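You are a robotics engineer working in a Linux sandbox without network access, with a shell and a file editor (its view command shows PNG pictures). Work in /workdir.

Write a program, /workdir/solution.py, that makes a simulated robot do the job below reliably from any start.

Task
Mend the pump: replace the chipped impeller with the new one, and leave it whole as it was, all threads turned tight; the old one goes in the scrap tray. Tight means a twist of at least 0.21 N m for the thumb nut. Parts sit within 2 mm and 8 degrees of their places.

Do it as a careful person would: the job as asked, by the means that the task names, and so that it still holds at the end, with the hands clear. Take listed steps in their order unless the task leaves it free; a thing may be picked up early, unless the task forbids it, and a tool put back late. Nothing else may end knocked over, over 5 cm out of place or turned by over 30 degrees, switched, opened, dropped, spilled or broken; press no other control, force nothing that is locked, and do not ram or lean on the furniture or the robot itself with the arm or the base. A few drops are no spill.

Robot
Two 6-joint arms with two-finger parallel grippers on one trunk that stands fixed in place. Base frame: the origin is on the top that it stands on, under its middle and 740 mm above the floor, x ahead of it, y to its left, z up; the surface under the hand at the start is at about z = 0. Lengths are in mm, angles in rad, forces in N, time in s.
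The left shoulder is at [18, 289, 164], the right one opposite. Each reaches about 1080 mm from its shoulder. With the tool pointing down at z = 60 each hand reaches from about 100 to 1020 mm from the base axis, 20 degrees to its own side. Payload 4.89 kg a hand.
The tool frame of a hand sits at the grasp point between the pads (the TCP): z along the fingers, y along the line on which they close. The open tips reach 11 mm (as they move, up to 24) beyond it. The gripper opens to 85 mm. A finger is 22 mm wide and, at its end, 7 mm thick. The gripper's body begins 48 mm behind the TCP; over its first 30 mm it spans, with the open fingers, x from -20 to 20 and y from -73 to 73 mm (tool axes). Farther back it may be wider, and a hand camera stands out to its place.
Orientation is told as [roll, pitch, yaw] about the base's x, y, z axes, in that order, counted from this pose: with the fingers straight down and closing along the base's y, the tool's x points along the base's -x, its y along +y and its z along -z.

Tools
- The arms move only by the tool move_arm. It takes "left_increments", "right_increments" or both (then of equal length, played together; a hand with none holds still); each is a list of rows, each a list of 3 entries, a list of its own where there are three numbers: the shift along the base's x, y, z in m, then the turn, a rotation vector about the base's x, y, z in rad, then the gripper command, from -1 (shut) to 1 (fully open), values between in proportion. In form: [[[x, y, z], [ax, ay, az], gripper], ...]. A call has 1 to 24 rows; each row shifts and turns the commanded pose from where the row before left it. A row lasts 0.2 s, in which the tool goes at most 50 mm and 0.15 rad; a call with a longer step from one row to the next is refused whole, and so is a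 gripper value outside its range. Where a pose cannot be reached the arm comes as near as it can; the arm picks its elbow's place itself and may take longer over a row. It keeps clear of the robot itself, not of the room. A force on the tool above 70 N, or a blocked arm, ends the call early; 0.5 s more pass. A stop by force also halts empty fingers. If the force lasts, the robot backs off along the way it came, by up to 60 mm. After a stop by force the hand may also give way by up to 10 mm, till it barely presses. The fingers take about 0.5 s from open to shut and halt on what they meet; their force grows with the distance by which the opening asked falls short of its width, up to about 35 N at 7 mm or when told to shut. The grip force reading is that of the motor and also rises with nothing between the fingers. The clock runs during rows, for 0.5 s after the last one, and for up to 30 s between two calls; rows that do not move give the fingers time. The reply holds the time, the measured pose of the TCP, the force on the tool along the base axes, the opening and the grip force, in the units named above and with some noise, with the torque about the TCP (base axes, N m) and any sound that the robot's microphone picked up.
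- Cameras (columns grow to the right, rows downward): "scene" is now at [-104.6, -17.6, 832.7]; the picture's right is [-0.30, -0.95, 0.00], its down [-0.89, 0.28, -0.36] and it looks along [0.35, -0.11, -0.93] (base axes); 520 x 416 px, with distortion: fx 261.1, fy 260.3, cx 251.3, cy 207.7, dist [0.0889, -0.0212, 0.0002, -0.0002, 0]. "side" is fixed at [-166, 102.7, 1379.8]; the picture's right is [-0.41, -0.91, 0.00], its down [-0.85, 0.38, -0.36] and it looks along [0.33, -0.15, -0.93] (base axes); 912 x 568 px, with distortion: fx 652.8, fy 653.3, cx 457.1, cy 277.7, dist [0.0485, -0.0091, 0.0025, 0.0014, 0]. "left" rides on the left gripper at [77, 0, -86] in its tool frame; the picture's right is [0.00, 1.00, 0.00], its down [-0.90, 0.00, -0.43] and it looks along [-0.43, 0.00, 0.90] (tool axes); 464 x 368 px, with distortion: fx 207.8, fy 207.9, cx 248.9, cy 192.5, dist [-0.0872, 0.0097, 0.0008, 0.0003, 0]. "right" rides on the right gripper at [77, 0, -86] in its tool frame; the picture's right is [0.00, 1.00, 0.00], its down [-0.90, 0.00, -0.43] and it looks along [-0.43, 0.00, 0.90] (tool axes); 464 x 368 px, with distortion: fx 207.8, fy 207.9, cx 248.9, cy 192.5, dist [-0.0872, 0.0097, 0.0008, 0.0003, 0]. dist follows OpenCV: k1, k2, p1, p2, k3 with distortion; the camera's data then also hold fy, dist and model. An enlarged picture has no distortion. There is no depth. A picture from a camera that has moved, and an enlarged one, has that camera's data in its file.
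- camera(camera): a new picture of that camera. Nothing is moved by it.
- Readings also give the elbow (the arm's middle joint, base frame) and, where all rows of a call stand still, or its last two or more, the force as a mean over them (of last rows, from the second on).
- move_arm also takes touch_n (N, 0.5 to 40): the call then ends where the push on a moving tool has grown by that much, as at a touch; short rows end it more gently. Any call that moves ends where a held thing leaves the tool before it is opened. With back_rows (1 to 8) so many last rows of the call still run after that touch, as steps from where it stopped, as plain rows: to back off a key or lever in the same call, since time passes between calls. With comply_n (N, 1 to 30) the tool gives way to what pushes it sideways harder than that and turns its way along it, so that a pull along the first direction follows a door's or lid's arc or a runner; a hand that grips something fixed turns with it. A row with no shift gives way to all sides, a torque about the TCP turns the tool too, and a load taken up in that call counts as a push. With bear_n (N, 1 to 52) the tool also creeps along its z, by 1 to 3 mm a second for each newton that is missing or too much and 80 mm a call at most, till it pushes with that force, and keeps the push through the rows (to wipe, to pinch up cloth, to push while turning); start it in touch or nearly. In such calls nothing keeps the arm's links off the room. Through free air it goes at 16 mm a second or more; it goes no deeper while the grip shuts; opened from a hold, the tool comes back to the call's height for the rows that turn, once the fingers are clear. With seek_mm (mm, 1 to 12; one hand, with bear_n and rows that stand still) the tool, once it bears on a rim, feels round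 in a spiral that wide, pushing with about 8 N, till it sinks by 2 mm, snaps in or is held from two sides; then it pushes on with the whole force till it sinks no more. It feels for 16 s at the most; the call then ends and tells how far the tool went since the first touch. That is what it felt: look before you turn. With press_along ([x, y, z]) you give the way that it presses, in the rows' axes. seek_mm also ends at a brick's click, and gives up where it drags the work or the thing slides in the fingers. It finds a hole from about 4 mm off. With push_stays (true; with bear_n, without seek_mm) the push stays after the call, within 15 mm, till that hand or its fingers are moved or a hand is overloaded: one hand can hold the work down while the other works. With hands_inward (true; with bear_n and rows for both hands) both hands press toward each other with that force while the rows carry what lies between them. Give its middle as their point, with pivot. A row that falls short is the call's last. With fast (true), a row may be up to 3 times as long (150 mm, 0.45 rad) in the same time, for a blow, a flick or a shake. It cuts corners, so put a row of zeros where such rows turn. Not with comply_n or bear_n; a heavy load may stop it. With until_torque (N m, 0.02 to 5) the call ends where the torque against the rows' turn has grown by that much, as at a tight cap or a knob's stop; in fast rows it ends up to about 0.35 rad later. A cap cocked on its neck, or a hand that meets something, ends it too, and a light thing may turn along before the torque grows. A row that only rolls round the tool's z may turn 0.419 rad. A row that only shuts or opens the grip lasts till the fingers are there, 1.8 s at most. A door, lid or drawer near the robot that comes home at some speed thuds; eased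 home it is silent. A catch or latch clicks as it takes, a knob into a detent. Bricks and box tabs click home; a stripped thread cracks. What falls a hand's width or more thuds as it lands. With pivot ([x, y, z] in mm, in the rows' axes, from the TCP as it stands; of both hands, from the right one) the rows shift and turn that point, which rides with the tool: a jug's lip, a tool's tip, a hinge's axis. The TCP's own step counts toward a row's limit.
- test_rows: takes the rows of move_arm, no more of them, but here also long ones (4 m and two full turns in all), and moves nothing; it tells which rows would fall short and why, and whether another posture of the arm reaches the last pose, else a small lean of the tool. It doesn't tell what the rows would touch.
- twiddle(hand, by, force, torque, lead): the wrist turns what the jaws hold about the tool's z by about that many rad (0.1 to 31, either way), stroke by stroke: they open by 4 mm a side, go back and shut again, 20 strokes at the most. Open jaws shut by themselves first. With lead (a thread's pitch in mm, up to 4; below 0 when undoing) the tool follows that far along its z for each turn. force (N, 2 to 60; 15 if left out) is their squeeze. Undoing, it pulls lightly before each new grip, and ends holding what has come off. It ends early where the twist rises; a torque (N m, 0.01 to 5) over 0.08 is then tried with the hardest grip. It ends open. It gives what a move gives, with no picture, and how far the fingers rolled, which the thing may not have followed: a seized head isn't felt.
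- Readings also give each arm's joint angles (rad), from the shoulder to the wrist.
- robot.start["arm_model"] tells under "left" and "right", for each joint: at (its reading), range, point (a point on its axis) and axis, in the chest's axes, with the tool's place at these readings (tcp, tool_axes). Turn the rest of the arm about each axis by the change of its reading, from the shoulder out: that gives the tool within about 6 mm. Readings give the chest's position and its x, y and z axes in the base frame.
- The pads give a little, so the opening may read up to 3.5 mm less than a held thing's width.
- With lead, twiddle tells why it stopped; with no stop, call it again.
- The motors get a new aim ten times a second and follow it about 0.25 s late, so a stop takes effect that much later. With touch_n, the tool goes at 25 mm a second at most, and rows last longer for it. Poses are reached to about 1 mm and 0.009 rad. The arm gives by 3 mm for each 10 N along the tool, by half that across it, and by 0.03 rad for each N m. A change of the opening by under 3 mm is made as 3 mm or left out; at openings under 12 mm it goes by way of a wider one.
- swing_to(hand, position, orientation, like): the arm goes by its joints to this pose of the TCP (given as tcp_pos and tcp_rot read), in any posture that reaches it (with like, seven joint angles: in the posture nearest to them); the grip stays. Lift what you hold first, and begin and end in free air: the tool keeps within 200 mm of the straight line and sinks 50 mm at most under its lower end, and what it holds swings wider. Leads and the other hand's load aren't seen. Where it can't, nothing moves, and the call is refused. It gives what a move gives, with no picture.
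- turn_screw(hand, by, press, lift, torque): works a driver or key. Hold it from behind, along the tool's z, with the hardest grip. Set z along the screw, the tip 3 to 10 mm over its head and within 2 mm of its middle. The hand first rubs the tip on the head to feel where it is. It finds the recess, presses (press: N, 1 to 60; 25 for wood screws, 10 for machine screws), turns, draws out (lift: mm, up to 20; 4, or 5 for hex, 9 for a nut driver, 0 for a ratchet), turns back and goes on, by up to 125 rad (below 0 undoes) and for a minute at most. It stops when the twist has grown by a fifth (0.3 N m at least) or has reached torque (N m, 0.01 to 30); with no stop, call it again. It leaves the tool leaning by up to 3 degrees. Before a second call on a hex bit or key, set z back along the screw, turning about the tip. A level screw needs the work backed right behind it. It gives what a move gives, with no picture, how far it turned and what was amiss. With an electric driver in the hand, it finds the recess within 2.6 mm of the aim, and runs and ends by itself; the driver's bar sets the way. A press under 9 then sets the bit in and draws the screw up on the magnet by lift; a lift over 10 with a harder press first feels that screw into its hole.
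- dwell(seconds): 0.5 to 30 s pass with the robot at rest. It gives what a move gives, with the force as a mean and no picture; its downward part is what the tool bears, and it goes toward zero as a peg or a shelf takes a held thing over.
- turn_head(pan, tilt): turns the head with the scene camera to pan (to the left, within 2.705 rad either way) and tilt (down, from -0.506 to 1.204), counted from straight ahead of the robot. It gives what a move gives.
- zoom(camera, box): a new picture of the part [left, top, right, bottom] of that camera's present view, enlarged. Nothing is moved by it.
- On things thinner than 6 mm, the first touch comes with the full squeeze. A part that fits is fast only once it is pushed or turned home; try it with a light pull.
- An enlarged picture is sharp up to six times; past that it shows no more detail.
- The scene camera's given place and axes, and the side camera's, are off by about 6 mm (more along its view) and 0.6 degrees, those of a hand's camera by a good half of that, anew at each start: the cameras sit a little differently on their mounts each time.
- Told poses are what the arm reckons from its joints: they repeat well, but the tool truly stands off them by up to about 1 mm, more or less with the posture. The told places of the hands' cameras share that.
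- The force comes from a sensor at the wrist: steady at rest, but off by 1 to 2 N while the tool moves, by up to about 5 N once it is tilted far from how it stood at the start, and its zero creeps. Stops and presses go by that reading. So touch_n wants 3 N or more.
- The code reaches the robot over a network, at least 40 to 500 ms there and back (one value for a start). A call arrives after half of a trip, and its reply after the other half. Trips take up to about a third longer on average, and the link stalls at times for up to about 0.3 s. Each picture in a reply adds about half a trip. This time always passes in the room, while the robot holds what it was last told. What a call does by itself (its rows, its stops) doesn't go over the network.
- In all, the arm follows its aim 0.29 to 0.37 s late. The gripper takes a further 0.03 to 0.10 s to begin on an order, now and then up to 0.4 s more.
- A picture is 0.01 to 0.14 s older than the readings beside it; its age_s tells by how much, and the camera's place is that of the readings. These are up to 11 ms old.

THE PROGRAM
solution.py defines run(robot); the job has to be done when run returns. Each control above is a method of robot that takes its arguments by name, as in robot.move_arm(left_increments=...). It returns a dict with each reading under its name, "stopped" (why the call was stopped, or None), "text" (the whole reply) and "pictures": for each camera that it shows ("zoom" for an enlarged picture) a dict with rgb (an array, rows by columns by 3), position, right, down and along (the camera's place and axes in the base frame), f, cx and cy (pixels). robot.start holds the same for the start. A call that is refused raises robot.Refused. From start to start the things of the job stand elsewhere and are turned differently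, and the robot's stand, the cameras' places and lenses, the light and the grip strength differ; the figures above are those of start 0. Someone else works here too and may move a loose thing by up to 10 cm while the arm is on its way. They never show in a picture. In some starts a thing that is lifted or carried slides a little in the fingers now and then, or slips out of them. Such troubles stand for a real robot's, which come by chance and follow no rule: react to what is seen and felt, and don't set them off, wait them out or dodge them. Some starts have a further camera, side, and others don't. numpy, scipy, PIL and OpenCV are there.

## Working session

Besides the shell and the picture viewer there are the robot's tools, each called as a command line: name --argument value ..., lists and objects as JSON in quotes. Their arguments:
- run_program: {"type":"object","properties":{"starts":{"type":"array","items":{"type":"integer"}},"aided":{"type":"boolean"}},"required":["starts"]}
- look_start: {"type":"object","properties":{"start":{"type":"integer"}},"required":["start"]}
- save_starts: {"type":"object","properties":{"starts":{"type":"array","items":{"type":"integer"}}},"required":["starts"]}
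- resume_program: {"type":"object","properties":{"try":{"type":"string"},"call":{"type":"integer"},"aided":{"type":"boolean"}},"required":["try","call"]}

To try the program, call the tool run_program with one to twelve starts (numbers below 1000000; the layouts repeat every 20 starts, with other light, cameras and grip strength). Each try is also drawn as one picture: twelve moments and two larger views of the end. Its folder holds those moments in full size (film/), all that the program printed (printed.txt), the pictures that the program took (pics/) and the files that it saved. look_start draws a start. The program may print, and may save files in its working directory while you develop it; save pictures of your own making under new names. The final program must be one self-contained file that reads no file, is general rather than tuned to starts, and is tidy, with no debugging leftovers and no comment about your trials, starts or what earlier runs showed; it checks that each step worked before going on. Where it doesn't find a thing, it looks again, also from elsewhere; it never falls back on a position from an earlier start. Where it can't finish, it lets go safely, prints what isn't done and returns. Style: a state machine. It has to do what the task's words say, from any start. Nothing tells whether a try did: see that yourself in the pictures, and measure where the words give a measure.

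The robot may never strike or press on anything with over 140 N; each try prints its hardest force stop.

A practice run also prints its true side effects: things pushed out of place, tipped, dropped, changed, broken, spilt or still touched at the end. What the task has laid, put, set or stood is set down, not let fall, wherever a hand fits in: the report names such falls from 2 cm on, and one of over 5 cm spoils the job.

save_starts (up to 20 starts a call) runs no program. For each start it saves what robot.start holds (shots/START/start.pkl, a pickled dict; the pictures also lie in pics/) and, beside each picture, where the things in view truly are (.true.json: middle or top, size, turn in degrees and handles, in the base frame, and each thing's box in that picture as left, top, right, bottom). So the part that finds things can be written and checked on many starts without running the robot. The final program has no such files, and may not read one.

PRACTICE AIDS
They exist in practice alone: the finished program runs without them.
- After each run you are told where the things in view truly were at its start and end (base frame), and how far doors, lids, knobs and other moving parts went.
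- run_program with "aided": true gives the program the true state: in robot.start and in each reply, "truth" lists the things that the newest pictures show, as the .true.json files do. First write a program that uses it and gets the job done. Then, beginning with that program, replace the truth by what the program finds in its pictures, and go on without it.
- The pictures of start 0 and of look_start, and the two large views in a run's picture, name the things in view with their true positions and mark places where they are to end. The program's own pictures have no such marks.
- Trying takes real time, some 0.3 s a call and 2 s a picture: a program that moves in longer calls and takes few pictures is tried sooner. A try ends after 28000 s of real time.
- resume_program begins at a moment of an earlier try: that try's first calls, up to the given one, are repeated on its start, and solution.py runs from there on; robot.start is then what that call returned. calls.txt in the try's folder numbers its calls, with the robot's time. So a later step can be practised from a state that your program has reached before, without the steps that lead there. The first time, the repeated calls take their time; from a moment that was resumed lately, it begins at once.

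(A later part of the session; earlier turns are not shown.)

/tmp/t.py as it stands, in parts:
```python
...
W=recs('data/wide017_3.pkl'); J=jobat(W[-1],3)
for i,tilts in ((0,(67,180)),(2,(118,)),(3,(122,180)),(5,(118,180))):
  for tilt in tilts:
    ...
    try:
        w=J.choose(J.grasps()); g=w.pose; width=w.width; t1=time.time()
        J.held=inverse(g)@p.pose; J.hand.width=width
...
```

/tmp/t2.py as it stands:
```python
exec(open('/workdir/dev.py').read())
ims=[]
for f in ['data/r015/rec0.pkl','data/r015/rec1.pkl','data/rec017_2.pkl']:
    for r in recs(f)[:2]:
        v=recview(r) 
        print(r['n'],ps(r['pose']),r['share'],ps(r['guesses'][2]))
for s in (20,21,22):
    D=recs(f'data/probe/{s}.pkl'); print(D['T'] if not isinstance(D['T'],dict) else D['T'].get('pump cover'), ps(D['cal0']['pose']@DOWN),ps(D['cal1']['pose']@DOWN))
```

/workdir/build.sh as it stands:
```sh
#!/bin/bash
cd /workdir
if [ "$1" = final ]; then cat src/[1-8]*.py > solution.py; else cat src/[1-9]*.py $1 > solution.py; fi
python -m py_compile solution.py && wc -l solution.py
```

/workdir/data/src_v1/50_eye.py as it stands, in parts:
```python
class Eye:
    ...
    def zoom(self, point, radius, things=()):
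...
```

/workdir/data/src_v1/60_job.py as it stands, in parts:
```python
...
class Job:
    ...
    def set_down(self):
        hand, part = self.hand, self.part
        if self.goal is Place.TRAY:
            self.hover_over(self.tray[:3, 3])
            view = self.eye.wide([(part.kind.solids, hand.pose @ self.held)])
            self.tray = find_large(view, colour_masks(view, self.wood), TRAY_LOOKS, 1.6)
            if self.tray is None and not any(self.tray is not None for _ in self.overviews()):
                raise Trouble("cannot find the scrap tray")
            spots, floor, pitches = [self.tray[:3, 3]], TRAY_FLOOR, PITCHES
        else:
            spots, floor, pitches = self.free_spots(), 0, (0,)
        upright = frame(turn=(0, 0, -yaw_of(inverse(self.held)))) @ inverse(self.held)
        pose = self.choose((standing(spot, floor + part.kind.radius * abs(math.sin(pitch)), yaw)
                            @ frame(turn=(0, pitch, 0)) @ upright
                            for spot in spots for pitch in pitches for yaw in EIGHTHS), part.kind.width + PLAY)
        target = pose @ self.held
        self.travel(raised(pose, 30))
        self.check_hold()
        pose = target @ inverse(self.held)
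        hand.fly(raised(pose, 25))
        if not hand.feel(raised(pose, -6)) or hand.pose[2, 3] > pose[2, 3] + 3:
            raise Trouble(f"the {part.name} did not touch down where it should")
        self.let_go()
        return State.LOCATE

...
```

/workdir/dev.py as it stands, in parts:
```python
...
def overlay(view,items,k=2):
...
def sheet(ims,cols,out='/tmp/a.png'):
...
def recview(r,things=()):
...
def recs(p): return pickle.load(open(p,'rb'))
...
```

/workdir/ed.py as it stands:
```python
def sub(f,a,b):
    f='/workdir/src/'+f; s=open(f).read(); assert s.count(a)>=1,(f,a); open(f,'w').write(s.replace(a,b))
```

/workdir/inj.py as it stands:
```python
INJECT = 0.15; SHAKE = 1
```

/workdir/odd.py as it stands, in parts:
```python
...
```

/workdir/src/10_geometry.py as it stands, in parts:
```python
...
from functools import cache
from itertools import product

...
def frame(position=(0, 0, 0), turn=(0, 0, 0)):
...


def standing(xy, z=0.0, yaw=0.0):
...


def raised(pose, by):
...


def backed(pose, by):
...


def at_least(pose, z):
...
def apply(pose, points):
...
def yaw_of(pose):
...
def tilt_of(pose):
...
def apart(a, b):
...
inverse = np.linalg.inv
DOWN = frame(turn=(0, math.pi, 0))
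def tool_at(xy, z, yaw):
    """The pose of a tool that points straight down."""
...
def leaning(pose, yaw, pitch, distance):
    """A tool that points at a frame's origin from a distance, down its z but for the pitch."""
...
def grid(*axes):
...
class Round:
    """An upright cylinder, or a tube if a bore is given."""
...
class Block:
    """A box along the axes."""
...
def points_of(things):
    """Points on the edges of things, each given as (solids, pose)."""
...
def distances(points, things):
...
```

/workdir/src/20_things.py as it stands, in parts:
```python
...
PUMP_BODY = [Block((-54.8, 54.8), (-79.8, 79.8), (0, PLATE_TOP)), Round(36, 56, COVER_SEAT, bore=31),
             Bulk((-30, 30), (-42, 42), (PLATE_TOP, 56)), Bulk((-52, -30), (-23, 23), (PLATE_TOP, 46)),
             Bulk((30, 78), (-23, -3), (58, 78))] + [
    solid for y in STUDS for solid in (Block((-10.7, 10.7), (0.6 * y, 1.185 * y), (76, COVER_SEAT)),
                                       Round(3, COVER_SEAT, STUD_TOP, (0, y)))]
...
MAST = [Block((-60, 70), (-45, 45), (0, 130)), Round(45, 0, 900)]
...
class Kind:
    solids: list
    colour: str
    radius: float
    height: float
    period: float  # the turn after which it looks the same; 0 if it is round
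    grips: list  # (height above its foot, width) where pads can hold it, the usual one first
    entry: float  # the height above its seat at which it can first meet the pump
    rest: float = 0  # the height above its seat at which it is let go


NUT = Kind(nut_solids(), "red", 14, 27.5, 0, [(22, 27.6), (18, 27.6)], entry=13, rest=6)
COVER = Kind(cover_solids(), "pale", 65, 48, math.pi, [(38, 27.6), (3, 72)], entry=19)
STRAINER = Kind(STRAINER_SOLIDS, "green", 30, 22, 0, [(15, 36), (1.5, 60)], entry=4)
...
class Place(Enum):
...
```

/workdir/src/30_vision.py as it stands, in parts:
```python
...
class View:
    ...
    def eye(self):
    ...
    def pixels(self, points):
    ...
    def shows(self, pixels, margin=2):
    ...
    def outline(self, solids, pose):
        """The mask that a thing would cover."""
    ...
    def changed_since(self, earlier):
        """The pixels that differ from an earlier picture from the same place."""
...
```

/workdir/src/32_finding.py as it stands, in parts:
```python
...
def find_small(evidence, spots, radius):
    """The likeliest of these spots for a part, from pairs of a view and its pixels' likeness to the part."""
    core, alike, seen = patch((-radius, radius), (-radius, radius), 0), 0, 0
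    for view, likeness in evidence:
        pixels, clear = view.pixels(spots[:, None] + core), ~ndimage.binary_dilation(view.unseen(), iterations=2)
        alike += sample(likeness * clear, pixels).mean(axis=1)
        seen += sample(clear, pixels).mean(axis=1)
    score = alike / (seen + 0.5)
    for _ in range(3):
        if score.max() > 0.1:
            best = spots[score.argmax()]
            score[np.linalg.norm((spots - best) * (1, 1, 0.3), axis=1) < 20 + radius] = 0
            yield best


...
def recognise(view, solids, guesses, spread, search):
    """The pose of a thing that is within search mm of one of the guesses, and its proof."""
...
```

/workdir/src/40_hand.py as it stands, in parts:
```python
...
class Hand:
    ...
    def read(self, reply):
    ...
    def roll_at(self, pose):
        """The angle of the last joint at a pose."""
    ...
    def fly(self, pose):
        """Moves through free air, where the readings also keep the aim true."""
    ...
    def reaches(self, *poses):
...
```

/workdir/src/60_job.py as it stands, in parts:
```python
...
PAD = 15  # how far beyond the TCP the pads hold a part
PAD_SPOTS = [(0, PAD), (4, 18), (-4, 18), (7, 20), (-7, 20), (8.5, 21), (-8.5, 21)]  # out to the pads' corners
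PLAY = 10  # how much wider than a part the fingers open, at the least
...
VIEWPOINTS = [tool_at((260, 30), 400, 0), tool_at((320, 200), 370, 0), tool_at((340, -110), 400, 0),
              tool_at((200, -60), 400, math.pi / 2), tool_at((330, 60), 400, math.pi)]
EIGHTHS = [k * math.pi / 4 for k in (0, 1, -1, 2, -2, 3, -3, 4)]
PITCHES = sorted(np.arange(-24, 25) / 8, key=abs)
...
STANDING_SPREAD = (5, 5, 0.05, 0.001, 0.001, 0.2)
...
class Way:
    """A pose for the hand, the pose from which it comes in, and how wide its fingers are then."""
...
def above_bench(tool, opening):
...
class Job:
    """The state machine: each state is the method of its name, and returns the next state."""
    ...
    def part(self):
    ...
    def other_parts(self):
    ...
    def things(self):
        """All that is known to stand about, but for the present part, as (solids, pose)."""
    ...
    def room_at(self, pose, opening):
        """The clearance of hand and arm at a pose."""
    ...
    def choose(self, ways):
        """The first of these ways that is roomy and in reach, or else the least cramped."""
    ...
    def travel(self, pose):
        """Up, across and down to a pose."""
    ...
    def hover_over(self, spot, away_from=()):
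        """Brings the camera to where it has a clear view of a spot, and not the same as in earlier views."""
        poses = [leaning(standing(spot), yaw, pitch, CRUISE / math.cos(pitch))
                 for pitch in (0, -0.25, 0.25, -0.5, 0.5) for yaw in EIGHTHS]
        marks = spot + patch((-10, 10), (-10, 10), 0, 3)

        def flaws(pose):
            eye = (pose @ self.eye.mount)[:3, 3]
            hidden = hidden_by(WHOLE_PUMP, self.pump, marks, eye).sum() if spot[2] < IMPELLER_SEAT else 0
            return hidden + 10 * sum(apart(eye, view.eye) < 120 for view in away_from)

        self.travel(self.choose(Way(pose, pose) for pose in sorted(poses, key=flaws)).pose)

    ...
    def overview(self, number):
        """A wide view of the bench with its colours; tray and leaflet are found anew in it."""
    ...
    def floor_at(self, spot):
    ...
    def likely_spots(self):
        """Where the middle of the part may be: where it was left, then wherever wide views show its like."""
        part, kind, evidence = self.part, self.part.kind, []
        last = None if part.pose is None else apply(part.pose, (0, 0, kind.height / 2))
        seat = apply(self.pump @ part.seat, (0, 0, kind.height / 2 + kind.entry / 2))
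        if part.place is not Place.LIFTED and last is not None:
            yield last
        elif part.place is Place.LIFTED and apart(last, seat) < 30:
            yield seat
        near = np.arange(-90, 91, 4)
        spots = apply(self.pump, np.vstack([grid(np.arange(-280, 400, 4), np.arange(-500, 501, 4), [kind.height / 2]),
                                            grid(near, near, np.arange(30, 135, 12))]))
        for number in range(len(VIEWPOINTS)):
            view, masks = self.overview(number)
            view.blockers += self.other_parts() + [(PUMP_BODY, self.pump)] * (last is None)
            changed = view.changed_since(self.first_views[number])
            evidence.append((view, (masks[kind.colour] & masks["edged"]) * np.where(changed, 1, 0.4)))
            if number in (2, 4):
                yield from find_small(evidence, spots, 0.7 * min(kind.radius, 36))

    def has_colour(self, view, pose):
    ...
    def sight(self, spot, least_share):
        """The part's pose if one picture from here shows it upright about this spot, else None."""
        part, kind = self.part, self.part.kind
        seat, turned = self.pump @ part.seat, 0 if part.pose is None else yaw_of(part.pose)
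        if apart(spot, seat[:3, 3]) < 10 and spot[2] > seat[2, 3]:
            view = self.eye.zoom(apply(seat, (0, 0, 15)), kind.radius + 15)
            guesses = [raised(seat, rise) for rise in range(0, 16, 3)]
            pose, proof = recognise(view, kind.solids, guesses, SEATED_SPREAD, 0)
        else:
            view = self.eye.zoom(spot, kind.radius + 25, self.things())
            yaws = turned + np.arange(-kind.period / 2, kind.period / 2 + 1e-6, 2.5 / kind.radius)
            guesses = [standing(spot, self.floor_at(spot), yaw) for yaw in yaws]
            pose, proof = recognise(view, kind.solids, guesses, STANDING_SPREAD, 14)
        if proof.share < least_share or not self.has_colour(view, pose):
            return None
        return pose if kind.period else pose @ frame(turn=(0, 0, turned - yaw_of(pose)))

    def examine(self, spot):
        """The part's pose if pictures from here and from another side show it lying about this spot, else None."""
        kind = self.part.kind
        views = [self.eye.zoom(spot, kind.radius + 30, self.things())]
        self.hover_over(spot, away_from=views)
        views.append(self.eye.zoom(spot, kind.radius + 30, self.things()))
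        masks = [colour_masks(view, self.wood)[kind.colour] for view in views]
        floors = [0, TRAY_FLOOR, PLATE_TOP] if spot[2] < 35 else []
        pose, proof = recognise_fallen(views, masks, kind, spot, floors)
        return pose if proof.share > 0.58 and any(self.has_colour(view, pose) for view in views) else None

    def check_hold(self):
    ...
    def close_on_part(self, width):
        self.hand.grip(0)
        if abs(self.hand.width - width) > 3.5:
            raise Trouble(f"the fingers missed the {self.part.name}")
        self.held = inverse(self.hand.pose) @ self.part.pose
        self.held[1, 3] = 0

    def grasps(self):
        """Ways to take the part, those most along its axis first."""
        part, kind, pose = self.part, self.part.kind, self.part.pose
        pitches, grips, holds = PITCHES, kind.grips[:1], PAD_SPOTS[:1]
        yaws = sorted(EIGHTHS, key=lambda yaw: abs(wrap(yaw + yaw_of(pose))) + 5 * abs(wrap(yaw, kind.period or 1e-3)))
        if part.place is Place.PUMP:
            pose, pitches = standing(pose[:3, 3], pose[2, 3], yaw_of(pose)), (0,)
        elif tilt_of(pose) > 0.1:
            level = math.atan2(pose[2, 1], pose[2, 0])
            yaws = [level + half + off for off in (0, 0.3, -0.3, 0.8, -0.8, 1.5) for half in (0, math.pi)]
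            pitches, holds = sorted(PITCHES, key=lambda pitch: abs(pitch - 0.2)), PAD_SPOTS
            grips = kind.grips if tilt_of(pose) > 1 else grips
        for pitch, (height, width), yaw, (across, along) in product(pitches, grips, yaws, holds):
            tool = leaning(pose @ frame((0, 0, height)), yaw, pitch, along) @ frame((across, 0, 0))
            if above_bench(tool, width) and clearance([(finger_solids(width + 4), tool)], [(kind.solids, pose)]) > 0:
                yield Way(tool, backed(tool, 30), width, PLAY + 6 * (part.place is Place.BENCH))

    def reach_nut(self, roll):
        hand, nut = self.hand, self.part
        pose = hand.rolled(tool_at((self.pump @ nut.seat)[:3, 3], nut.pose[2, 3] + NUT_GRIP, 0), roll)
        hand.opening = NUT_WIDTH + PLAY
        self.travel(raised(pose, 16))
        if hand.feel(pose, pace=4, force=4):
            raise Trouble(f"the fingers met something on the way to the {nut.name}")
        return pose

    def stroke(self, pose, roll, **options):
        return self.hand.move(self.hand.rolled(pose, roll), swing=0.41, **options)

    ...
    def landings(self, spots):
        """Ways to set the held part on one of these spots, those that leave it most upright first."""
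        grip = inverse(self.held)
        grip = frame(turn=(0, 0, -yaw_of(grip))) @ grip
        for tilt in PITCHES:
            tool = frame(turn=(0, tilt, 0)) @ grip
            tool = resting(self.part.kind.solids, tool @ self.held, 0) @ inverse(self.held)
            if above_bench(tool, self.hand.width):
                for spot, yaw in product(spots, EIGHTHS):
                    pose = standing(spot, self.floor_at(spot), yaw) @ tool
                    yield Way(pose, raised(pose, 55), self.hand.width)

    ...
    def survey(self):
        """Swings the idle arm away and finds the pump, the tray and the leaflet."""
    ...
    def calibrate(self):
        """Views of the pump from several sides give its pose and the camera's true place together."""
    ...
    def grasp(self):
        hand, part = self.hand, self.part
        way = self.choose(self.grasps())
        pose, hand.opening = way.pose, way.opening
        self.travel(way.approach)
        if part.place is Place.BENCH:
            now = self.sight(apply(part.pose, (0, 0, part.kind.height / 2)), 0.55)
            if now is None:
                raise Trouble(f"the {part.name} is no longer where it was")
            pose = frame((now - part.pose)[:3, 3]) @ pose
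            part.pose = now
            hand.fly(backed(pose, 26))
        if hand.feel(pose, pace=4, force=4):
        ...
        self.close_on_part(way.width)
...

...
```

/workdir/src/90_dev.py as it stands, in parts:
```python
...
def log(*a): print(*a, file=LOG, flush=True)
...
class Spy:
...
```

```bash
cd /workdir && python - <<'E'
from ed import sub
J='60_job.py'
sub('20_things.py', '''    rest: float = 0  # the height above its seat at which it is let go
''', '''    rest: float = 0  # the height above its seat at which it is let go

    def middle(self, pose):
        return apply(pose, (0, 0, self.height / 2))
''')
sub(J, '''        last = None if part.pose is None else apply(part.pose, (0, 0, kind.height / 2))
        seat = apply(self.pump @ part.seat, (0, 0, kind.height / 2 + kind.entry / 2))
        if part.place is not Place.LIFTED and last is not None:
            yield last
        elif part.place is Place.LIFTED and apart(last, seat) < 30:
            yield seat
        near = np.arange(-90, 91, 4)
        spots = apply(self.pump, np.vstack([grid(np.arange(-280, 400, 4), np.arange(-500, 501, 4), [kind.height / 2]),
                                            grid(near, near, np.arange(30, 135, 12))]))
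        for number in range(len(VIEWPOINTS)):
            view, masks = self.overview(number)
            view.blockers += self.other_parts() + [(PUMP_BODY, self.pump)] * (last is None)
            changed = view.changed_since(self.first_views[number])
            evidence.append((view, (masks[kind.colour] & masks["edged"]) * np.where(changed, 1, 0.4)))
            if number in (2, 4):
                yield from find_small(evidence, spots, 0.7 * min(kind.radius, 36))
''', '''        if part.place is Place.LIFTED:
            lost, seat = kind.middle(part.pose), kind.middle(raised(self.pump @ part.seat, kind.entry / 2))
            below = kind.middle(standing(lost, self.floor_at(lost)))
            if apart(lost, seat) < 30:
                yield seat
            elif self.is_open(below):
                yield below
        elif part.pose is not None:
            yield kind.middle(part.pose)
        near = np.arange(-90, 91, 4)
        spots = apply(self.pump, np.vstack([grid(np.arange(-280, 400, 4), np.arange(-500, 501, 4), [kind.height / 2]),
                                            grid(near, near, np.arange(30, 135, 12))]))
        for number, count in enumerate((0, 0, 2, 0, 6)):
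            view, masks = self.overview(number)
            view.blockers += self.other_parts()
            changed, on_pump = view.changed_since(self.first_views[number]), view.outline(PUMP_BODY, self.pump)
            weight = np.where(changed, 1, 0.4) * np.where(ndimage.binary_dilation(on_pump, iterations=2), 0.4, 1)
            evidence.append((view, (masks[kind.colour] & masks["edged"]) * weight))
            yield from islice(find_small(evidence, spots[self.is_open(spots)], 0.7 * min(kind.radius, 36)), count)

    def is_open(self, spots):
        """Whether the middle of a loose part can be there."""
        return distances(np.atleast_2d(spots), self.things()) > 2
''')
sub('10_geometry.py', 'import product', 'import islice, product')
sub('32_finding.py', '''    for _ in range(3):
        if score.max() > 0.1:
            best = spots[score.argmax()]
            score[np.linalg.norm((spots - best) * (1, 1, 0.3), axis=1) < 20 + radius] = 0
            yield best
''', '''    while score.max() > 0.06:
        best = spots[score.argmax()]
        score[np.linalg.norm((spots - best) * (1, 1, 0.3), axis=1) < 20 + radius] = 0
        yield best
''')
sub(J, '''if one picture from here shows it upright about this spot''', '''if one picture from here shows it standing about this spot''')
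sub(J, '''            pose, proof = recognise(view, kind.solids, guesses, STANDING_SPREAD, 14)
''', '''            guesses += [raised(guess, kind.height) @ DOWN for guess in guesses if not kind.period]
            pose, proof = recognise(view, kind.solids, guesses, STANDING_SPREAD, 14)
            if tilt_of(pose) > 1 or not self.is_open(kind.middle(pose)):
                return None
''')
sub(J, "shows it standing about", "shows it upright about")
sub(J, '''        return pose if proof.share > 0.58 and any(self.has_colour(view, pose) for view in views) else None
''', '''        likely = self.is_open(kind.middle(pose)) and any(self.has_colour(view, pose) for view in views)
        return pose if proof.share > (0.55 if likely else 0.8) else None
''')
sub(J, "self.sight(apply(part.pose, (0, 0, part.kind.height / 2)), 0.55)", "self.sight(part.kind.middle(part.pose), 0.55)")
sub(J, "for pitch in (0, -0.25, 0.25, -0.5, 0.5) for yaw in EIGHTHS]", "for pitch in (0, -0.25, 0.25, -0.5, 0.5) for yaw in np.roll(EIGHTHS, -(self.attempts // 2))]")
sub(J, "        self.held[1, 3] = 0\n", "        self.held[1, 3] -= self.part.kind.middle(self.held)[1]\n")
sub(J, '''                yield Way(tool, backed(tool, 30), width, PLAY + 6 * (part.place is Place.BENCH))
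''', '''                yield Way(tool, backed(tool, 30), width, PLAY + 6 * (part.place is Place.BENCH))

    def end_grasps(self):
        """Ways to take a part that lies on its side by its two ends."""
        kind, pose = self.part.kind, self.part.pose
        if abs(tilt_of(pose) - math.pi / 2) < 0.65:
            for pitch, yaw, (across, along) in product(PITCHES, (-math.pi / 2, math.pi / 2), PAD_SPOTS):
                middle = frame(kind.middle(pose), (0, 0, math.atan2(pose[1, 2], pose[0, 2])))
                tool = leaning(middle, yaw, pitch, along) @ frame((across, 0, 0))
                span = 2 * np.abs(points_of([(kind.solids, inverse(tool) @ pose)])[:, 1]).max()
                if above_bench(tool, kind.height):
                    yield Way(tool, backed(tool, 30), kind.height, PLAY + span - kind.height)
''')
sub(J, '''        way = self.choose(self.grasps())
''', '''        try:
            way = self.choose(self.grasps())
        except Trouble:
            way = self.choose(self.end_grasps())
''')
sub(J, '''        grip = inverse(self.held)
        grip = frame(turn=(0, 0, -yaw_of(grip))) @ grip
        for tilt in PITCHES:
            tool = frame(turn=(0, tilt, 0)) @ grip
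''', '''        upright = frame(turn=(0, 0, -yaw_of(inverse(self.held)))) @ inverse(self.held)
        tools = [leaning(frame(), 0, pitch, PAD) for pitch in PITCHES]
        for tool in (upright, *sorted(tools, key=lambda tool: round(tilt_of(tool @ self.held), 1))):
''')
E
sed -i 's/(67,180)/(67,90,180)/' /tmp/t.py; python /tmp/t.py | head -9; sed 's/J.grasps()/J.end_grasps()/' /tmp/t.py > /tmp/t2.py; python /tmp/t2.py | grep -v "no way"; ./build.sh inj.py
```

```text
right thumb nut 67 grasp 27.6 [324.6 200.0 35.6 y180.0 t31.2] rel 36 land [150.0 77.4 34.1 y90.0 t35.8] part tilt 0 0.4 0.1
right thumb nut 67 grasp 27.6 [148.4 -41.9 34.9 y-58.5 t18.0] rel 57 land [150.0 80.6 26.9 y90.0 t57.3] part tilt 0 1.0 0.1
right thumb nut 67 grasp 27.6 [365.6 -23.8 34.2 y42.3 t40.1] rel 29 land [150.0 75.7 36.2 y90.0 t28.6] part tilt 0 3.5 0.1
right thumb nut 90 grasp 27.6 [322.9 200.0 34.5 y180.0 t32.7] rel 57 land [150.0 71.5 26.2 y90.0 t50.1] part tilt 7 0.5 0.1
right thumb nut 90 grasp 27.6 [142.9 -44.5 31.6 y-65.4 t3.1] rel 93 land [150.0 74.2 24.8 y90.0 t71.6] part tilt 21 2.1 0.1
right thumb nut 90 grasp 27.6 [368.8 -22.5 34.0 y49.2 t30.5] rel 64 land [150.0 81.1 24.3 y90.0 t64.5] part tilt 0 4.2 0.1
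right thumb nut 180 grasp 27.6 [291.6 200.0 28.9 y0.0 t43.9] rel 136 land [150.0 67.2 29.9 y90.0 t28.6] part tilt 107 0.3 0.1
right thumb nut 180 grasp 27.6 [153.5 -67.7 28.9 y114.6 t43.9] rel 136 land [150.0 67.2 29.9 y90.0 t28.6] part tilt 107 0.3 0.1
right thumb nut 180 grasp 27.6 [380.5 -5.7 29.8 y95.0 t36.8] rel 143 land [150.0 68.8 27.6 y90.0 t35.8] part tilt 107 0.6 0.1
right thumb nut 67 grasp 27.5 [312.7 200.0 26.6 y-90.0 t0.0] rel 67 land [150.0 60.0 26.6 y-45.0 t0.0] part tilt 67 0.0 0.1
right thumb nut 67 grasp 27.5 [144.7 -48.5 26.6 y24.6 t0.0] rel 67 land [150.0 60.0 26.6 y-45.0 t0.0] part tilt 67 0.0 0.1
right thumb nut 67 grasp 27.5 [371.7 -9.6 26.6 y139.2 t0.0] rel 67 land [150.0 60.0 26.6 y-45.0 t0.0] part tilt 67 0.0 0.1
right thumb nut 90 grasp 27.5 [313.8 200.0 28.9 y-90.0 t0.0] rel 90 land [150.0 60.0 28.9 y-45.0 t0.0] part tilt 90 0.0 0.1
right thumb nut 90 grasp 27.5 [144.3 -47.5 28.8 y24.6 t0.0] rel 90 land [150.0 60.0 28.9 y-45.0 t0.0] part tilt 90 0.0 0.0
right thumb nut 90 grasp 27.5 [371.0 -10.4 28.9 y139.2 t0.0] rel 90 land [150.0 60.0 28.9 y-45.0 t0.0] part tilt 90 0.0 0.1
cover 118 grasp 48 [321.2 200.0 38.6 y-90.0 t0.0] rel 118 land [270.0 254.2 64.0 y90.0 t71.6] part tilt 99 0.0 0.1
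cover 118 grasp 48 [141.2 -40.7 38.6 y-155.4 t0.0] rel 118 land [270.0 254.2 64.0 y90.0 t71.6] part tilt 99 0.2 0.1
cover 118 grasp 48 [366.1 -16.0 38.6 y139.2 t0.0] rel 118 land [270.0 254.2 64.0 y90.0 t71.6] part tilt 99 0.0 0.1
strainer 122 grasp 22 [309.3 200.0 37.1 y-90.0 t0.0] rel 122 land [130.1 130.1 34.0 y45.0 t71.6] part tilt 100 0.0 0.0
strainer 122 grasp 22 [146.1 -51.5 37.1 y24.6 t0.0] rel 122 land [130.1 130.1 34.0 y45.0 t71.6] part tilt 100 0.0 0.0
strainer 122 grasp 22 [373.9 -7.1 37.1 y139.2 t0.0] rel 122 land [130.1 130.1 34.0 y45.0 t71.6] part tilt 100 0.0 0.1
new impeller 118 grasp 31 [313.7 200.0 28.8 y-90.0 t0.0] rel 118 land [150.0 134.2 24.6 y90.0 t71.6] part tilt 99 0.0 0.1
new impeller 118 grasp 31 [144.3 -47.6 28.8 y24.6 t0.0] rel 118 land [150.0 134.2 24.6 y90.0 t71.6] part tilt 99 0.0 0.1
new impeller 118 grasp 31 [371.1 -10.4 28.8 y139.2 t0.0] rel 118 land [150.0 134.2 24.6 y90.0 t71.6] part tilt 99 0.0 0.1
1530 solution.py
```

```bash
cd /workdir && python - <<'E'
from ed import sub
J='60_job.py'
sub(J, "return pose if proof.share > (0.55 if likely else 0.8) else None", "return pose if likely and proof.share > 0.55 else None")
sub(J, "math.pi / 2) < 0.65:", "math.pi / 2) < 0.46:")
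E
./build.sh inj.py
```

```text
1530 solution.py
```

run_program --starts '[15,16,17,18,19]' --aided true

```text
start 15: the program ran to its end; ended at 1042 s after 628 calls; force stops 0; side effects: none; picture: runs/021_start15/film.png
truly, at the start (base frame, mm): new impeller middle [255.0, -36.0, 16.0], turned 61.0 degrees; fluff strainer middle [291.0, 125.0, 91.0], turned -88.0 degrees; pump cover middle [291.0, 125.0, 108.0], turned -88.0 degrees; thumb nut middle [289.0, 178.0, 104.0], turned -88.0 degrees; thumb nut middle [293.0, 71.0, 104.0], turned -88.0 degrees; chipped impeller middle [291.0, 125.0, 80.0], turned -88.0 degrees; pump scrap top [242.0, -191.0, 4.0], turned -97.0 degrees; pump leaflet middle [554.0, 146.0, 133.0], turned -85.0 degrees
truly, at the end (base frame, mm): new impeller middle [291.0, 125.0, 80.0], turned 92.0 degrees; fluff strainer middle [291.0, 125.0, 91.0], turned 89.0 degrees; pump cover middle [292.0, 125.0, 108.0], turned -88.0 degrees; thumb nut middle [289.0, 178.0, 104.0], turned 48.0 degrees; thumb nut middle [293.0, 71.0, 104.0], turned 57.0 degrees; chipped impeller middle [244.0, -198.0, 20.0], turned 0.0 degrees; pump scrap top [242.0, -191.0, 4.0], turned -97.0 degrees; pump leaflet middle [554.0, 146.0, 133.0], turned -85.0 degrees
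@68 LIFT: INJECTED slip of right thumb nut
@129 SET_DOWN: INJECTED slip of left thumb nut
@160 LIFT: INJECTED slip of cover
@194 SET_DOWN: INJECTED slip of strainer
@219 LIFT: INJECTED slip of chipped impeller
@259 SEAT: INJECTED slip of new impeller
@302 SEAT: INJECTED slip of strainer
@347 SEAT: INJECTED slip of cover
@385 SEAT: INJECTED slip of right thumb nut
@497 LIFT: INJECTED slip of left thumb nut
@517 GRASP: the arm falls short of where it is sent

start 16: the program ran to its end; ended at 662 s after 397 calls; force stops 0; side effects: none; picture: runs/021_start16/film.png
truly, at the start (base frame, mm): new impeller middle [87.0, 44.0, 16.0], turned 52.0 degrees; pump cover middle [209.0, 26.0, 108.0], turned -86.0 degrees; thumb nut middle [205.0, 80.0, 104.0], turned -86.0 degrees; thumb nut middle [212.0, -28.0, 104.0], turned -86.0 degrees; chipped impeller middle [209.0, 26.0, 80.0], turned -86.0 degrees; pump scrap top [143.0, -196.0, 4.0], turned -73.0 degrees; pump leaflet middle [477.0, 20.0, 133.0], turned -92.0 degrees
truly, at the end (base frame, mm): new impeller middle [87.0, 44.0, 16.0], turned 52.0 degrees; fluff strainer middle [330.0, 91.0, 11.0], turned -90.0 degrees; pump cover middle [270.0, 300.0, 24.0], turned -90.0 degrees; thumb nut middle [150.0, 210.0, 14.0], turned -173.0 degrees; thumb nut middle [241.0, 181.0, 14.0], turned 7.0 degrees; chipped impeller middle [131.0, -172.0, 20.0], turned 43.0 degrees; pump scrap top [143.0, -196.0, 4.0], turned -73.0 degrees; pump leaflet middle [477.0, 20.0, 133.0], turned -92.0 degrees
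@93 SET_DOWN: INJECTED slip of right thumb nut
@153 SET_DOWN: INJECTED slip of left thumb nut
@191 SET_DOWN: INJECTED slip of cover
@205 LIFT: INJECTED slip of strainer
@237 LIFT: INJECTED slip of chipped impeller
@272 SET_DOWN: the chipped impeller did not touch down where it should
@293 SET_DOWN: the chipped impeller did not touch down where it should
@314 SET_DOWN: the chipped impeller did not touch down where it should
@335 SET_DOWN: the chipped impeller did not touch down where it should
@356 SET_DOWN: the chipped impeller did not touch down where it should
@384 GRASP: there is no way in for the hand, for the new impeller
@386 GRASP: there is no way in for the hand, for the new impeller
Not done: the new impeller is still to be put on its seat in the pump.
Not done: the strainer is still to be put on its seat in the pump.
Not done: the cover is still to be put on its seat in the pump.
Not done: the right thumb nut is still to be put on its seat in the pump.
Not done: the left thumb nut is still to be put on its seat in the pump.

start 17: the program ran to its end; ended at 1078 s after 830 calls; force stops 0; side effects: none; picture: runs/021_start17/film.png
truly, at the start (base frame, mm): new impeller middle [117.0, 264.0, 16.0], turned -66.0 degrees; fluff strainer middle [168.0, 96.0, 91.0], turned -92.0 degrees; pump cover middle [168.0, 96.0, 108.0], turned -92.0 degrees; thumb nut middle [170.0, 150.0, 104.0], turned -92.0 degrees; thumb nut middle [166.0, 42.0, 104.0], turned -92.0 degrees; pump scrap top [174.0, -114.0, 4.0], turned -85.0 degrees; pump leaflet middle [432.0, -25.0, 133.0], turned -87.0 degrees
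truly, at the end (base frame, mm): new impeller middle [117.0, 264.0, 16.0], turned -66.0 degrees; fluff strainer middle [168.0, 96.0, 91.0], turned -92.0 degrees; pump cover middle [168.0, 96.0, 108.0], turned -92.0 degrees; thumb nut middle [170.0, 150.0, 104.0], turned -92.0 degrees; thumb nut middle [181.0, 330.0, 14.0], turned -11.0 degrees; chipped impeller middle [168.0, 96.0, 80.0], turned -92.0 degrees; pump scrap top [174.0, -114.0, 4.0], turned -85.0 degrees; pump leaflet middle [432.0, -25.0, 133.0], turned -87.0 degrees; scrap tray middle [174.0, -114.0, 14.0], turned -85.0 degrees
@71 SET_DOWN: INJECTED slip of right thumb nut
@791 SET_DOWN: stopped in row 5 (right hand): the held thing left the tool
Not done: the right thumb nut is still to be put upright on the bench.
Not done: the left thumb nut is still to be put upright on the bench.
Not done: the cover is still to be put upright on the bench.
Not done: the strainer is still to be put upright on the bench.
Not done: the chipped impeller is still to be put in the scrap tray.
Not done: the new impeller is still to be put on its seat in the pump.
Not done: the strainer is still to be put on its seat in the pump.
Not done: the cover is still to be put on its seat in the pump.
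Not done: the right thumb nut is still to be put on its seat in the pump.
Not done: the left thumb nut is still to be put on its seat in the pump.

start 18: the program ran to its end; ended at 1317 s after 712 calls; force stops 0; side effects: none; picture: runs/021_start18/film.png
truly, at the start (base frame, mm): new impeller middle [350.0, 103.0, 16.0], turned 123.0 degrees; pump cover middle [235.0, 94.0, 108.0], turned -95.0 degrees; thumb nut middle [239.0, 148.0, 104.0], turned -95.0 degrees; thumb nut middle [231.0, 40.0, 104.0], turned -95.0 degrees; chipped impeller middle [235.0, 94.0, 80.0], turned -95.0 degrees; pump scrap top [297.0, -162.0, 4.0], turned -55.0 degrees; pump leaflet middle [555.0, -26.0, 133.0], turned -95.0 degrees; scrap tray middle [297.0, -162.0, 14.0], turned -55.0 degrees
truly, at the end (base frame, mm): new impeller middle [235.0, 94.0, 79.0], turned 86.0 degrees; pump cover middle [235.0, 94.0, 108.0], turned -95.0 degrees; thumb nut middle [71.0, 19.0, 12.0], turned -31.0 degrees; thumb nut middle [231.0, 40.0, 104.0], turned -65.0 degrees; chipped impeller middle [299.0, -164.0, 20.0], turned -89.0 degrees; pump scrap top [297.0, -162.0, 4.0], turned -55.0 degrees; pump leaflet middle [555.0, -26.0, 133.0], turned -95.0 degrees; scrap tray middle [297.0, -162.0, 14.0], turned -55.0 degrees
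@74 SET_DOWN: INJECTED slip of right thumb nut
@173 SET_DOWN: INJECTED slip of left thumb nut
@252 LIFT: INJECTED slip of cover
@286 SET_DOWN: INJECTED slip of strainer
@316 LIFT: INJECTED slip of chipped impeller
@388 SEAT: INJECTED slip of strainer
@442 LIFT: INJECTED slip of cover
@500 SET_DOWN: INJECTED slip of right thumb nut
@621 GRASP: the left thumb nut is no longer where it was
@660 SET_DOWN: INJECTED slip of left thumb nut
@686 GRASP: there is no way in for the hand, for the left thumb nut
@693 GRASP: there is no way in for the hand, for the left thumb nut
Not done: the left thumb nut is still to be put on its seat in the pump.

start 19: the program ran to its end; ended at 431 s after 203 calls; force stops 0; side effects: none; picture: runs/021_start19/film.png
truly, at the start (base frame, mm): new impeller middle [432.0, -31.0, 16.0], turned -130.0 degrees; pump cover middle [320.0, 35.0, 108.0], turned -95.0 degrees; thumb nut middle [324.0, 89.0, 104.0], turned -95.0 degrees; thumb nut middle [315.0, -19.0, 104.0], turned -95.0 degrees; chipped impeller middle [320.0, 35.0, 80.0], turned -95.0 degrees; pump scrap top [222.0, -226.0, 4.0], turned -62.0 degrees; pump leaflet middle [647.0, -64.0, 133.0], turned -97.0 degrees; scrap tray middle [222.0, -226.0, 14.0], turned -62.0 degrees
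truly, at the end (base frame, mm): new impeller middle [432.0, -31.0, 16.0], turned -130.0 degrees; fluff strainer middle [320.0, 35.0, 91.0], turned -95.0 degrees; pump cover middle [320.0, 35.0, 108.0], turned -95.0 degrees; thumb nut middle [268.0, 572.0, 12.0], turned -91.0 degrees; thumb nut middle [451.0, 90.0, 14.0], turned 146.0 degrees; chipped impeller middle [320.0, 35.0, 80.0], turned -95.0 degrees; pump scrap top [222.0, -226.0, 4.0], turned -62.0 degrees
@71 SET_DOWN: INJECTED slip of right thumb nut
@163 LIFT: INJECTED slip of left thumb nut
@181 LOCATE: cannot find the left thumb nut
@198 LOCATE: cannot find the left thumb nut
Not done: the left thumb nut is still to be put upright on the bench.
Not done: the cover is still to be put upright on the bench.
Not done: the strainer is still to be put upright on the bench.
Not done: the chipped impeller is still to be put in the scrap tray.
Not done: the new impeller is still to be put on its seat in the pump.
Not done: the strainer is still to be put on its seat in the pump.
Not done: the cover is still to be put on its seat in the pump.
Not done: the right thumb nut is still to be put on its seat in the pump.
Not done: the left thumb nut is still to be put on its seat in the pump.
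```

```bash
cd /workdir; for s in 15 16 17 18 19; do cp runs/021_start$s/rec.pkl data/rec021_$s.pkl; cp runs/021_start$s/log.txt data/log021_$s.txt; done; c() { sed -E 's/ +/ /g' | cut -c1-${1:-175}; }; echo 15; grep -E "^    (51[3-7]) " data/log021_15.txt | c 260; echo 16; grep -E "^    (26[5-9]|27[0-2]|37[0-9]|38[0-6]) " data/log021_16.txt | c | awk '!/test/||!s++'; python odd.py runs/021_start16 | sed -n '/slip of chipped/,$p' | sed -n '1,6p;22,30p';  python odd.py runs/021_start17 | head -16
```

```text
15
 513 test right hand would fall short: row 2, 3, 4 (row 2: joint 3 at its end (1 is at the shoulder); short by 30.0 mm and 1.449 rad; no clear posture reaches the last po
 514 test right hand would fall short: row 2, 3, 4 (row 2: joint 3 at its end (1 is at the shoulder); short by 30.0 mm and 1.449 rad; no clear posture reaches the last po
 516 move t874 3 [337.4, 307.7, 194.8] [0.0, -0.381, -1.735] F [-0.6, -0.2, 1.9] Tz 0.0 w 37.9 0.1 
 517 move t875 2 [337.3, 306.0, 194.4] [0.0, -0.382, -1.735] F [0.0, -0.3, 1.5] Tz -0.03 w 37.9 0.1 
16
 265 test right hand would fall short: row 4 (row 4: the arm would meet the robot's body; short by 3.0 mm and 0.0 rad; no clear posture reaches the last pose from here; i
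 268 move t458 5 [151.5, -202.4, 369.7] [0.002, -0.251, 2.356] F [0.4, -0.1, -0.5] Tz -0.02 w 16.1 43.4 
 269 move t461 7 [151.6, -202.2, 105.6] [0.0, -0.249, 2.355] F [0.1, 0.1, -0.1] Tz -0.01 w 16.1 43.7 
 270 zoom [147.0, -198.0, 80.0] y46 t14;
 271 move t462 2 [153.6, -203.2, 102.5] [0.0, -0.286, 2.348] F [-0.4, -0.3, 0.0] Tz -0.04 w 16.1 43.6 
 272 move t467 21 {'touch_n': 3} [153.6, -203.3, 101.4] [0.0, -0.286, 2.348] F [0.0, -0.3, 0.1] Tz -0.02 w 16.1 43.4 
 370 move t638 11 [133.0, -176.2, 370.0] [-0.005, -0.373, 2.356] F [0.2, 0.0, -0.7] Tz 0.01 w 16.1 44.2 
 371 move t640 7 [133.5, -176.7, 106.2] [-0.005, -0.372, 2.356] F [0.0, -0.2, -0.5] Tz -0.01 w 16.1 44.0 
 372 zoom [127.0, -170.0, 81.0] y46 t21;
 373 move t641 2 [135.2, -176.8, 101.0] [0.002, -0.401, 2.355] F [-0.8, -0.1, 0.1] Tz -0.04 w 16.1 43.8 
 374 move t646 20 {'touch_n': 3} [135.2, -176.7, 50.5] [0.002, -0.401, 2.355] F [-0.6, -0.2, 0.4] Tz -0.01 w 16.1 43.8 TOUCH 
 375 move t647 1 [135.2, -176.7, 50.5] [0.002, -0.401, 2.355] F [-0.3, 0.0, -0.5] Tz 0.01 w 26.4 0.1 
 376 move t649 5 [134.3, -176.8, 195.0] [0.0, -0.4, 2.355] F [0.1, -0.7, -0.1] Tz -0.03 w 26.4 0.1 
 378 move t651 2 [162.1, -202.8, 195.4] [0.0, -0.252, 2.355] F [-0.4, -0.5, 0.0] Tz -0.03 w 85.2 0.1 
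 379 zoom [131.0, -172.0, 20.0] y43 t0;
 381 move t653 5 [162.4, -203.3, 369.9] [0.0, -0.252, 2.355] F [0.3, -0.2, 0.0] Tz -0.01 w 85.2 0.1 
 382 move t655 6 [122.4, 8.9, 370.1] [0.002, -0.25, 2.356] F [-0.5, -0.5, 0.4] Tz -0.02 w 85.2 0.2 
 383 move t657 5 [122.4, 8.5, 194.5] [0.002, -0.25, 2.356] F [-0.1, 0.0, 0.1] Tz 0.01 w 85.2 0.1 
 384 zoom [87.0, 44.0, 16.0] y52 t0;
 386 zoom [87.0, 44.0, 16.0] y52 t0;
!!! TROUBLE INJECTED slip of chipped impeller 
 WAY [187.3 -225.6 195.0 y135.0 t14.3] 0s <SET_DO t429>
 WAY [151.9 -201.9 50.2 y135.0 t14.3] 1s <SET_DO t429>
!!! TROUBLE the chipped impeller did not touch down where it should 
 WAY [184.5 -234.5 195.0 y135.0 t14.3] 0s <SET_DO t470>
 WAY [168.7 -215.7 48.4 y135.0 t7.2] 0s <SET_DO t470>
 WAY [121.8 8.4 195.0 y135.0 t14.3] 0s <LOCATE t657>
!!! TROUBLE there is no way in for the hand, for the new impeller 
== runs/021_start17
!!! TROUBLE INJECTED slip of right thumb nut 
 SEE 76 thumb nut [199.4 247.1 0.0 y0.2 t0.0] s0.00 0s e [-38.6 63.1 -0.2] y-117 t180 <LOCATE t167>
 FALLEN 80 thumb nut [236.1 230.0 28.6 y172.2 t105.0] s0.00 spot [210.4 240.1 13.8] 1s e [-15.1 47.8 11. ] y-117 t180 <LOCATE t167>
 SPOT [235. 177.4 13.8] <LOCATE t167>
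 FALLEN 93 thumb nut [237.7 184.2 26.6 y-3.8 t179.6] s0.96 spot [235. 177.4 13.8] 2s e [-0.4 0.2 -1.2] y-117 t180 <LOCATE t167>
 WAY [245.9 189.4 27.3 y-147.6 t8.4] 3s <GRASP t201>
 WAY [381.1 248.9 33.4 y135.0 t57.3] 6s <SET_DO t220>
 SEE 146 thumb nut [376.2 253.3 27.5 y-63.7 t180.0] s0.46 0s e [ 0.2 -1.7 1.7] y-107 t67 <LOCATE t258>
 FALLEN 152 thumb nut [366.7 264.9 6.6 y-48.6 t67.5] s0.97 spot [387.3 242.7 16.9] 2s e [-0.6 0.6 -0.1] y-107 t67 <LOCATE t258>
 WAY [371.1 251.0 34.0 y139.7 t43.3] 4s <GRASP t270>
 WAY [381.1 248.9 36.2 y135.0 t57.3] 6s <SET_DO t288>
 SEE 214 thumb nut [394.1 240.1 -0.0 y-62.2 t0.0] s0.49 0s e [ 0.1 1.1 -0.3] y-134 t90 <LOCATE t329>
 FALLEN 220 thumb nut [383.6 249.5 13.9 y-43.7 t90.7] s0.84 spot [386.6 244.7 14. ] 2s e [-0.5 1. -0.2] y-134 t90 <LOCATE t329>
 WAY [387.5 238.5 30.6 y136.0 t54.4] 4s <GRASP t341>
 WAY [381.1 248.9 30.8 y135.0 t57.3] 5s <SET_DO t359>
```

```bash
cd /workdir && cat > /tmp/a.py <<'E'
exec(open('/workdir/dev.py').read())
REC,P=recs('data/rec021_16.pkl'); ims=[]
ns=[n for n in sorted(P) if P[n]['kind']=='camera']
seen=[]
for n in ns:
    key=tuple(np.round(P[n]['tool'][:3,3]/20))
    if key in seen: continue
    seen.append(key); v=recview(P[n]); c=v.pixels(np.array([20,0,60.]))
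    if v.shows(c,10):
        im=overlay(v,[(MAST,frame())],3); x,y=np.int32(np.clip(c*3,(200,200),np.array(im.shape[1::-1])-200)); ims.append(im[y-200:y+200,x-200:x+200]); print(n,P[n]['tool'][:3,3])
REC,P=recs('data/rec021_18.pkl')
for n in sorted(P)[-2:]: ims.append(overlay(recview(P[n]),[],1))
sheet(ims,3)
E
python /tmp/a.py
```

```text
11 [199.9 -60.3 400.4]
50 [330.3  60.  400.4]
254 [ 187.4 -225.3  195. ]
278 [ 183.9 -234.5  194.4]
```

View /tmp/a.png

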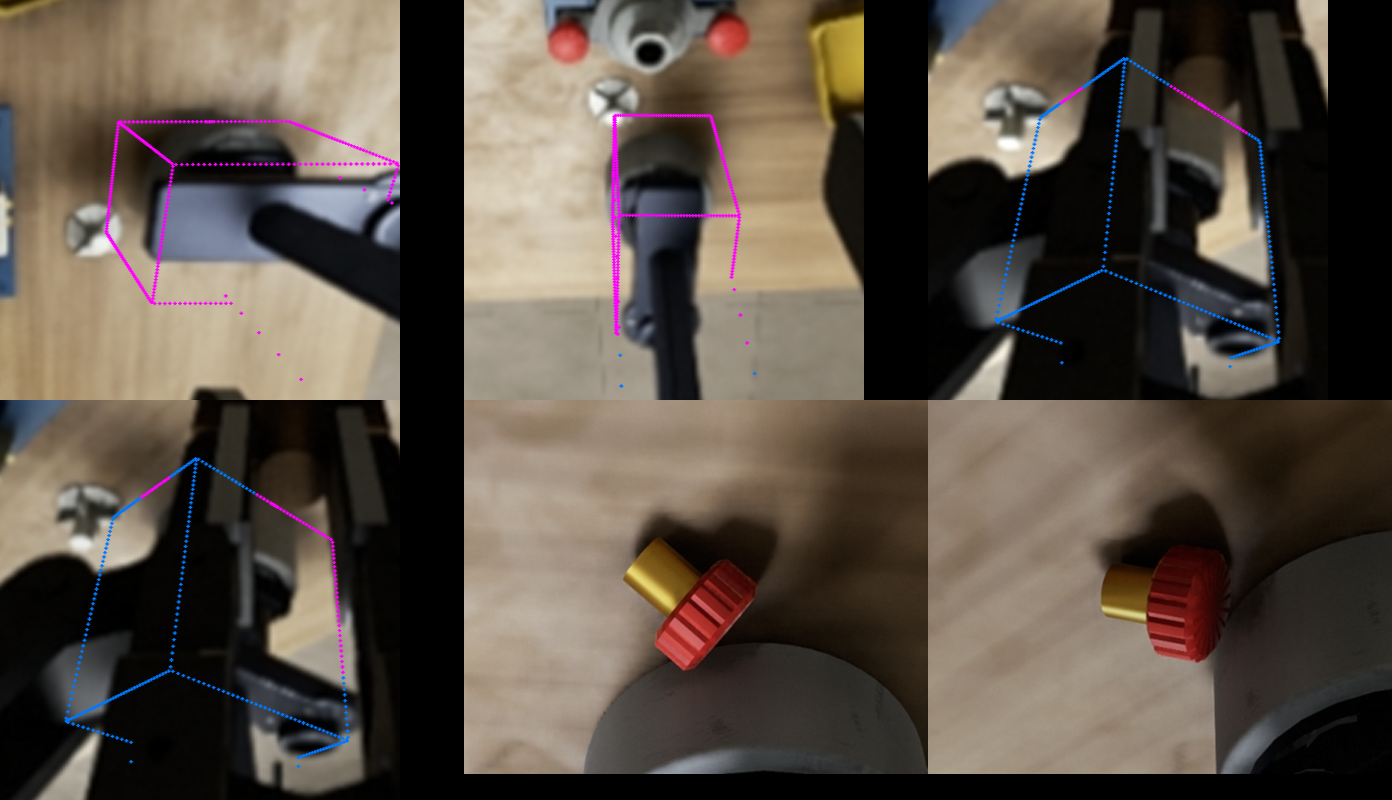

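```bash
cd /workdir && cat > /tmp/probe.py <<'E'

def run(robot):
    global JOB, SPY
    SPY = Spy(robot); J = JOB = Job(SPY); h = J.hand
    J.survey(); J.calibrate()
    for yaw, pitch, z, d in ((0, .8, 120, 300), (-.8, .8, 120, 300), (.6, .8, 120, 300), (0, 1.2, 250, 300), (-.6, 1.2, 250, 300)):
        p = leaning(standing((0, 0), z), yaw, pitch, d)
        if h.reaches(at_least(h.aim, 370), at_least(p, 370), p) and J.room_at(p, 85) > 8:
            h.fly(at_least(h.aim, 370)); h.fly(at_least(p, 370)); h.fly(p); J.eye.zoom((0, 0, z + 20), 160)
    h.fly(at_least(h.aim, 370)); J.travel(VIEWPOINTS[0])
    for ang in (-30, 0, 27, 60):
        for yaw in (0, 90, 180, -90):
            for lean in (0, .3):
                a = math.radians(ang); lo, hi = 40, 200
                while hi - lo > 5:
                    r = (lo + hi) / 2
                    p = standing((0, 0), 0, a) @ frame((r, 0, 26), (0, lean, 0)) @ tool_at((0, 0), 15, math.radians(yaw))
                    if h.reaches(at_least(p, 195), p): hi = r
                    else: lo = r
                log('PROBE', ang, yaw, lean, hi, 'roll %.1f' % h.roll_at(p))
    pickle.dump((REC, PICS), open('rec.pkl', 'wb'))
E
./build.sh /tmp/probe.py
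```

```text
1550 solution.py
```

run_program --starts '[16]' --aided true

```text
start 16: the program ran to its end; ended at 85 s after 212 calls; force stops 0; side effects: none; picture: runs/022_start16/film.png
truly, at the start (base frame, mm): new impeller middle [87.0, 44.0, 16.0], turned 52.0 degrees; pump cover middle [209.0, 26.0, 108.0], turned -86.0 degrees; thumb nut middle [205.0, 80.0, 104.0], turned -86.0 degrees; thumb nut middle [212.0, -28.0, 104.0], turned -86.0 degrees; chipped impeller middle [209.0, 26.0, 80.0], turned -86.0 degrees; pump scrap top [143.0, -196.0, 4.0], turned -73.0 degrees; pump leaflet middle [477.0, 20.0, 133.0], turned -92.0 degrees
truly, at the end (base frame, mm): new impeller middle [87.0, 44.0, 16.0], turned 52.0 degrees; pump cover middle [209.0, 26.0, 108.0], turned -86.0 degrees; thumb nut middle [205.0, 80.0, 104.0], turned -86.0 degrees; thumb nut middle [212.0, -28.0, 104.0], turned -86.0 degrees; chipped impeller middle [209.0, 26.0, 80.0], turned -86.0 degrees; pump scrap top [143.0, -196.0, 4.0], turned -73.0 degrees; pump leaflet middle [477.0, 20.0, 133.0], turned -92.0 degrees
```

```bash
cd /workdir && cp runs/022_start16/rec.pkl data/rec022_16.pkl; grep PROBE runs/022_start16/log.txt | cut -d' ' -f2- | paste - - - - ; cat > /tmp/a.py <<'E'
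exec(open('/workdir/dev.py').read())
REC,P=recs('data/rec022_16.pkl'); ims=[]
M=[Round(55,0,70),Round(40,70,150),Block((-110,45),(-28,28),(150,190)),Round(14,190,800,(-25,0))]
for n in [n for n in sorted(P) if P[n]['kind']=='zoom'][3:]:
    v=recview(P[n]); ims.append(overlay(v,[(M,frame())],1)); print(n,v.eye)
sheet(ims,3)
E
python /tmp/a.py
```

```text
-30 0 0 110.0 roll 1.6	-30 0 0.3 65.0 roll 1.5	-30 90 0 110.0 roll 0.1	-30 90 0.3 100.0 roll -0.1
-30 180 0 70.0 roll -1.4	-30 180 0.3 45.0 roll -1.5	-30 -90 0 150.0 roll 3.1	-30 -90 0.3 100.0 roll 3.0
0 0 0 105.0 roll 1.1	0 0 0.3 65.0 roll 1.0	0 90 0 110.0 roll -0.4	0 90 0.3 100.0 roll -0.6
0 180 0 70.0 roll -1.9	0 180 0.3 45.0 roll -2.1	0 -90 0 110.0 roll 2.7	0 -90 0.3 100.0 roll 2.6
27 0 0 110.0 roll 0.7	27 0 0.3 65.0 roll 0.7	27 90 0 110.0 roll -0.8	27 90 0.3 100.0 roll -0.9
27 180 0 70.0 roll -2.3	27 180 0.3 45.0 roll -2.4	27 -90 0 110.0 roll 2.3	27 -90 0.3 100.0 roll 2.2
60 0 0 115.0 roll 0.3	60 0 0.3 70.0 roll 0.2	60 90 0 115.0 roll -1.3	60 90 0.3 100.0 roll -1.3
60 180 0 70.0 roll -2.8	60 180 0.3 45.0 roll -2.9	60 -90 0 110.0 roll 1.8	60 -90 0.3 100.0 roll 1.8
30 [224.553  -3.64  444.093]
35 [ 154.825 -162.139  443.806]
40 [186.541 125.054 443.406]
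45 [332.807  -2.741 460.88 ]
50 [ 272.563 -190.137  460.894]
```

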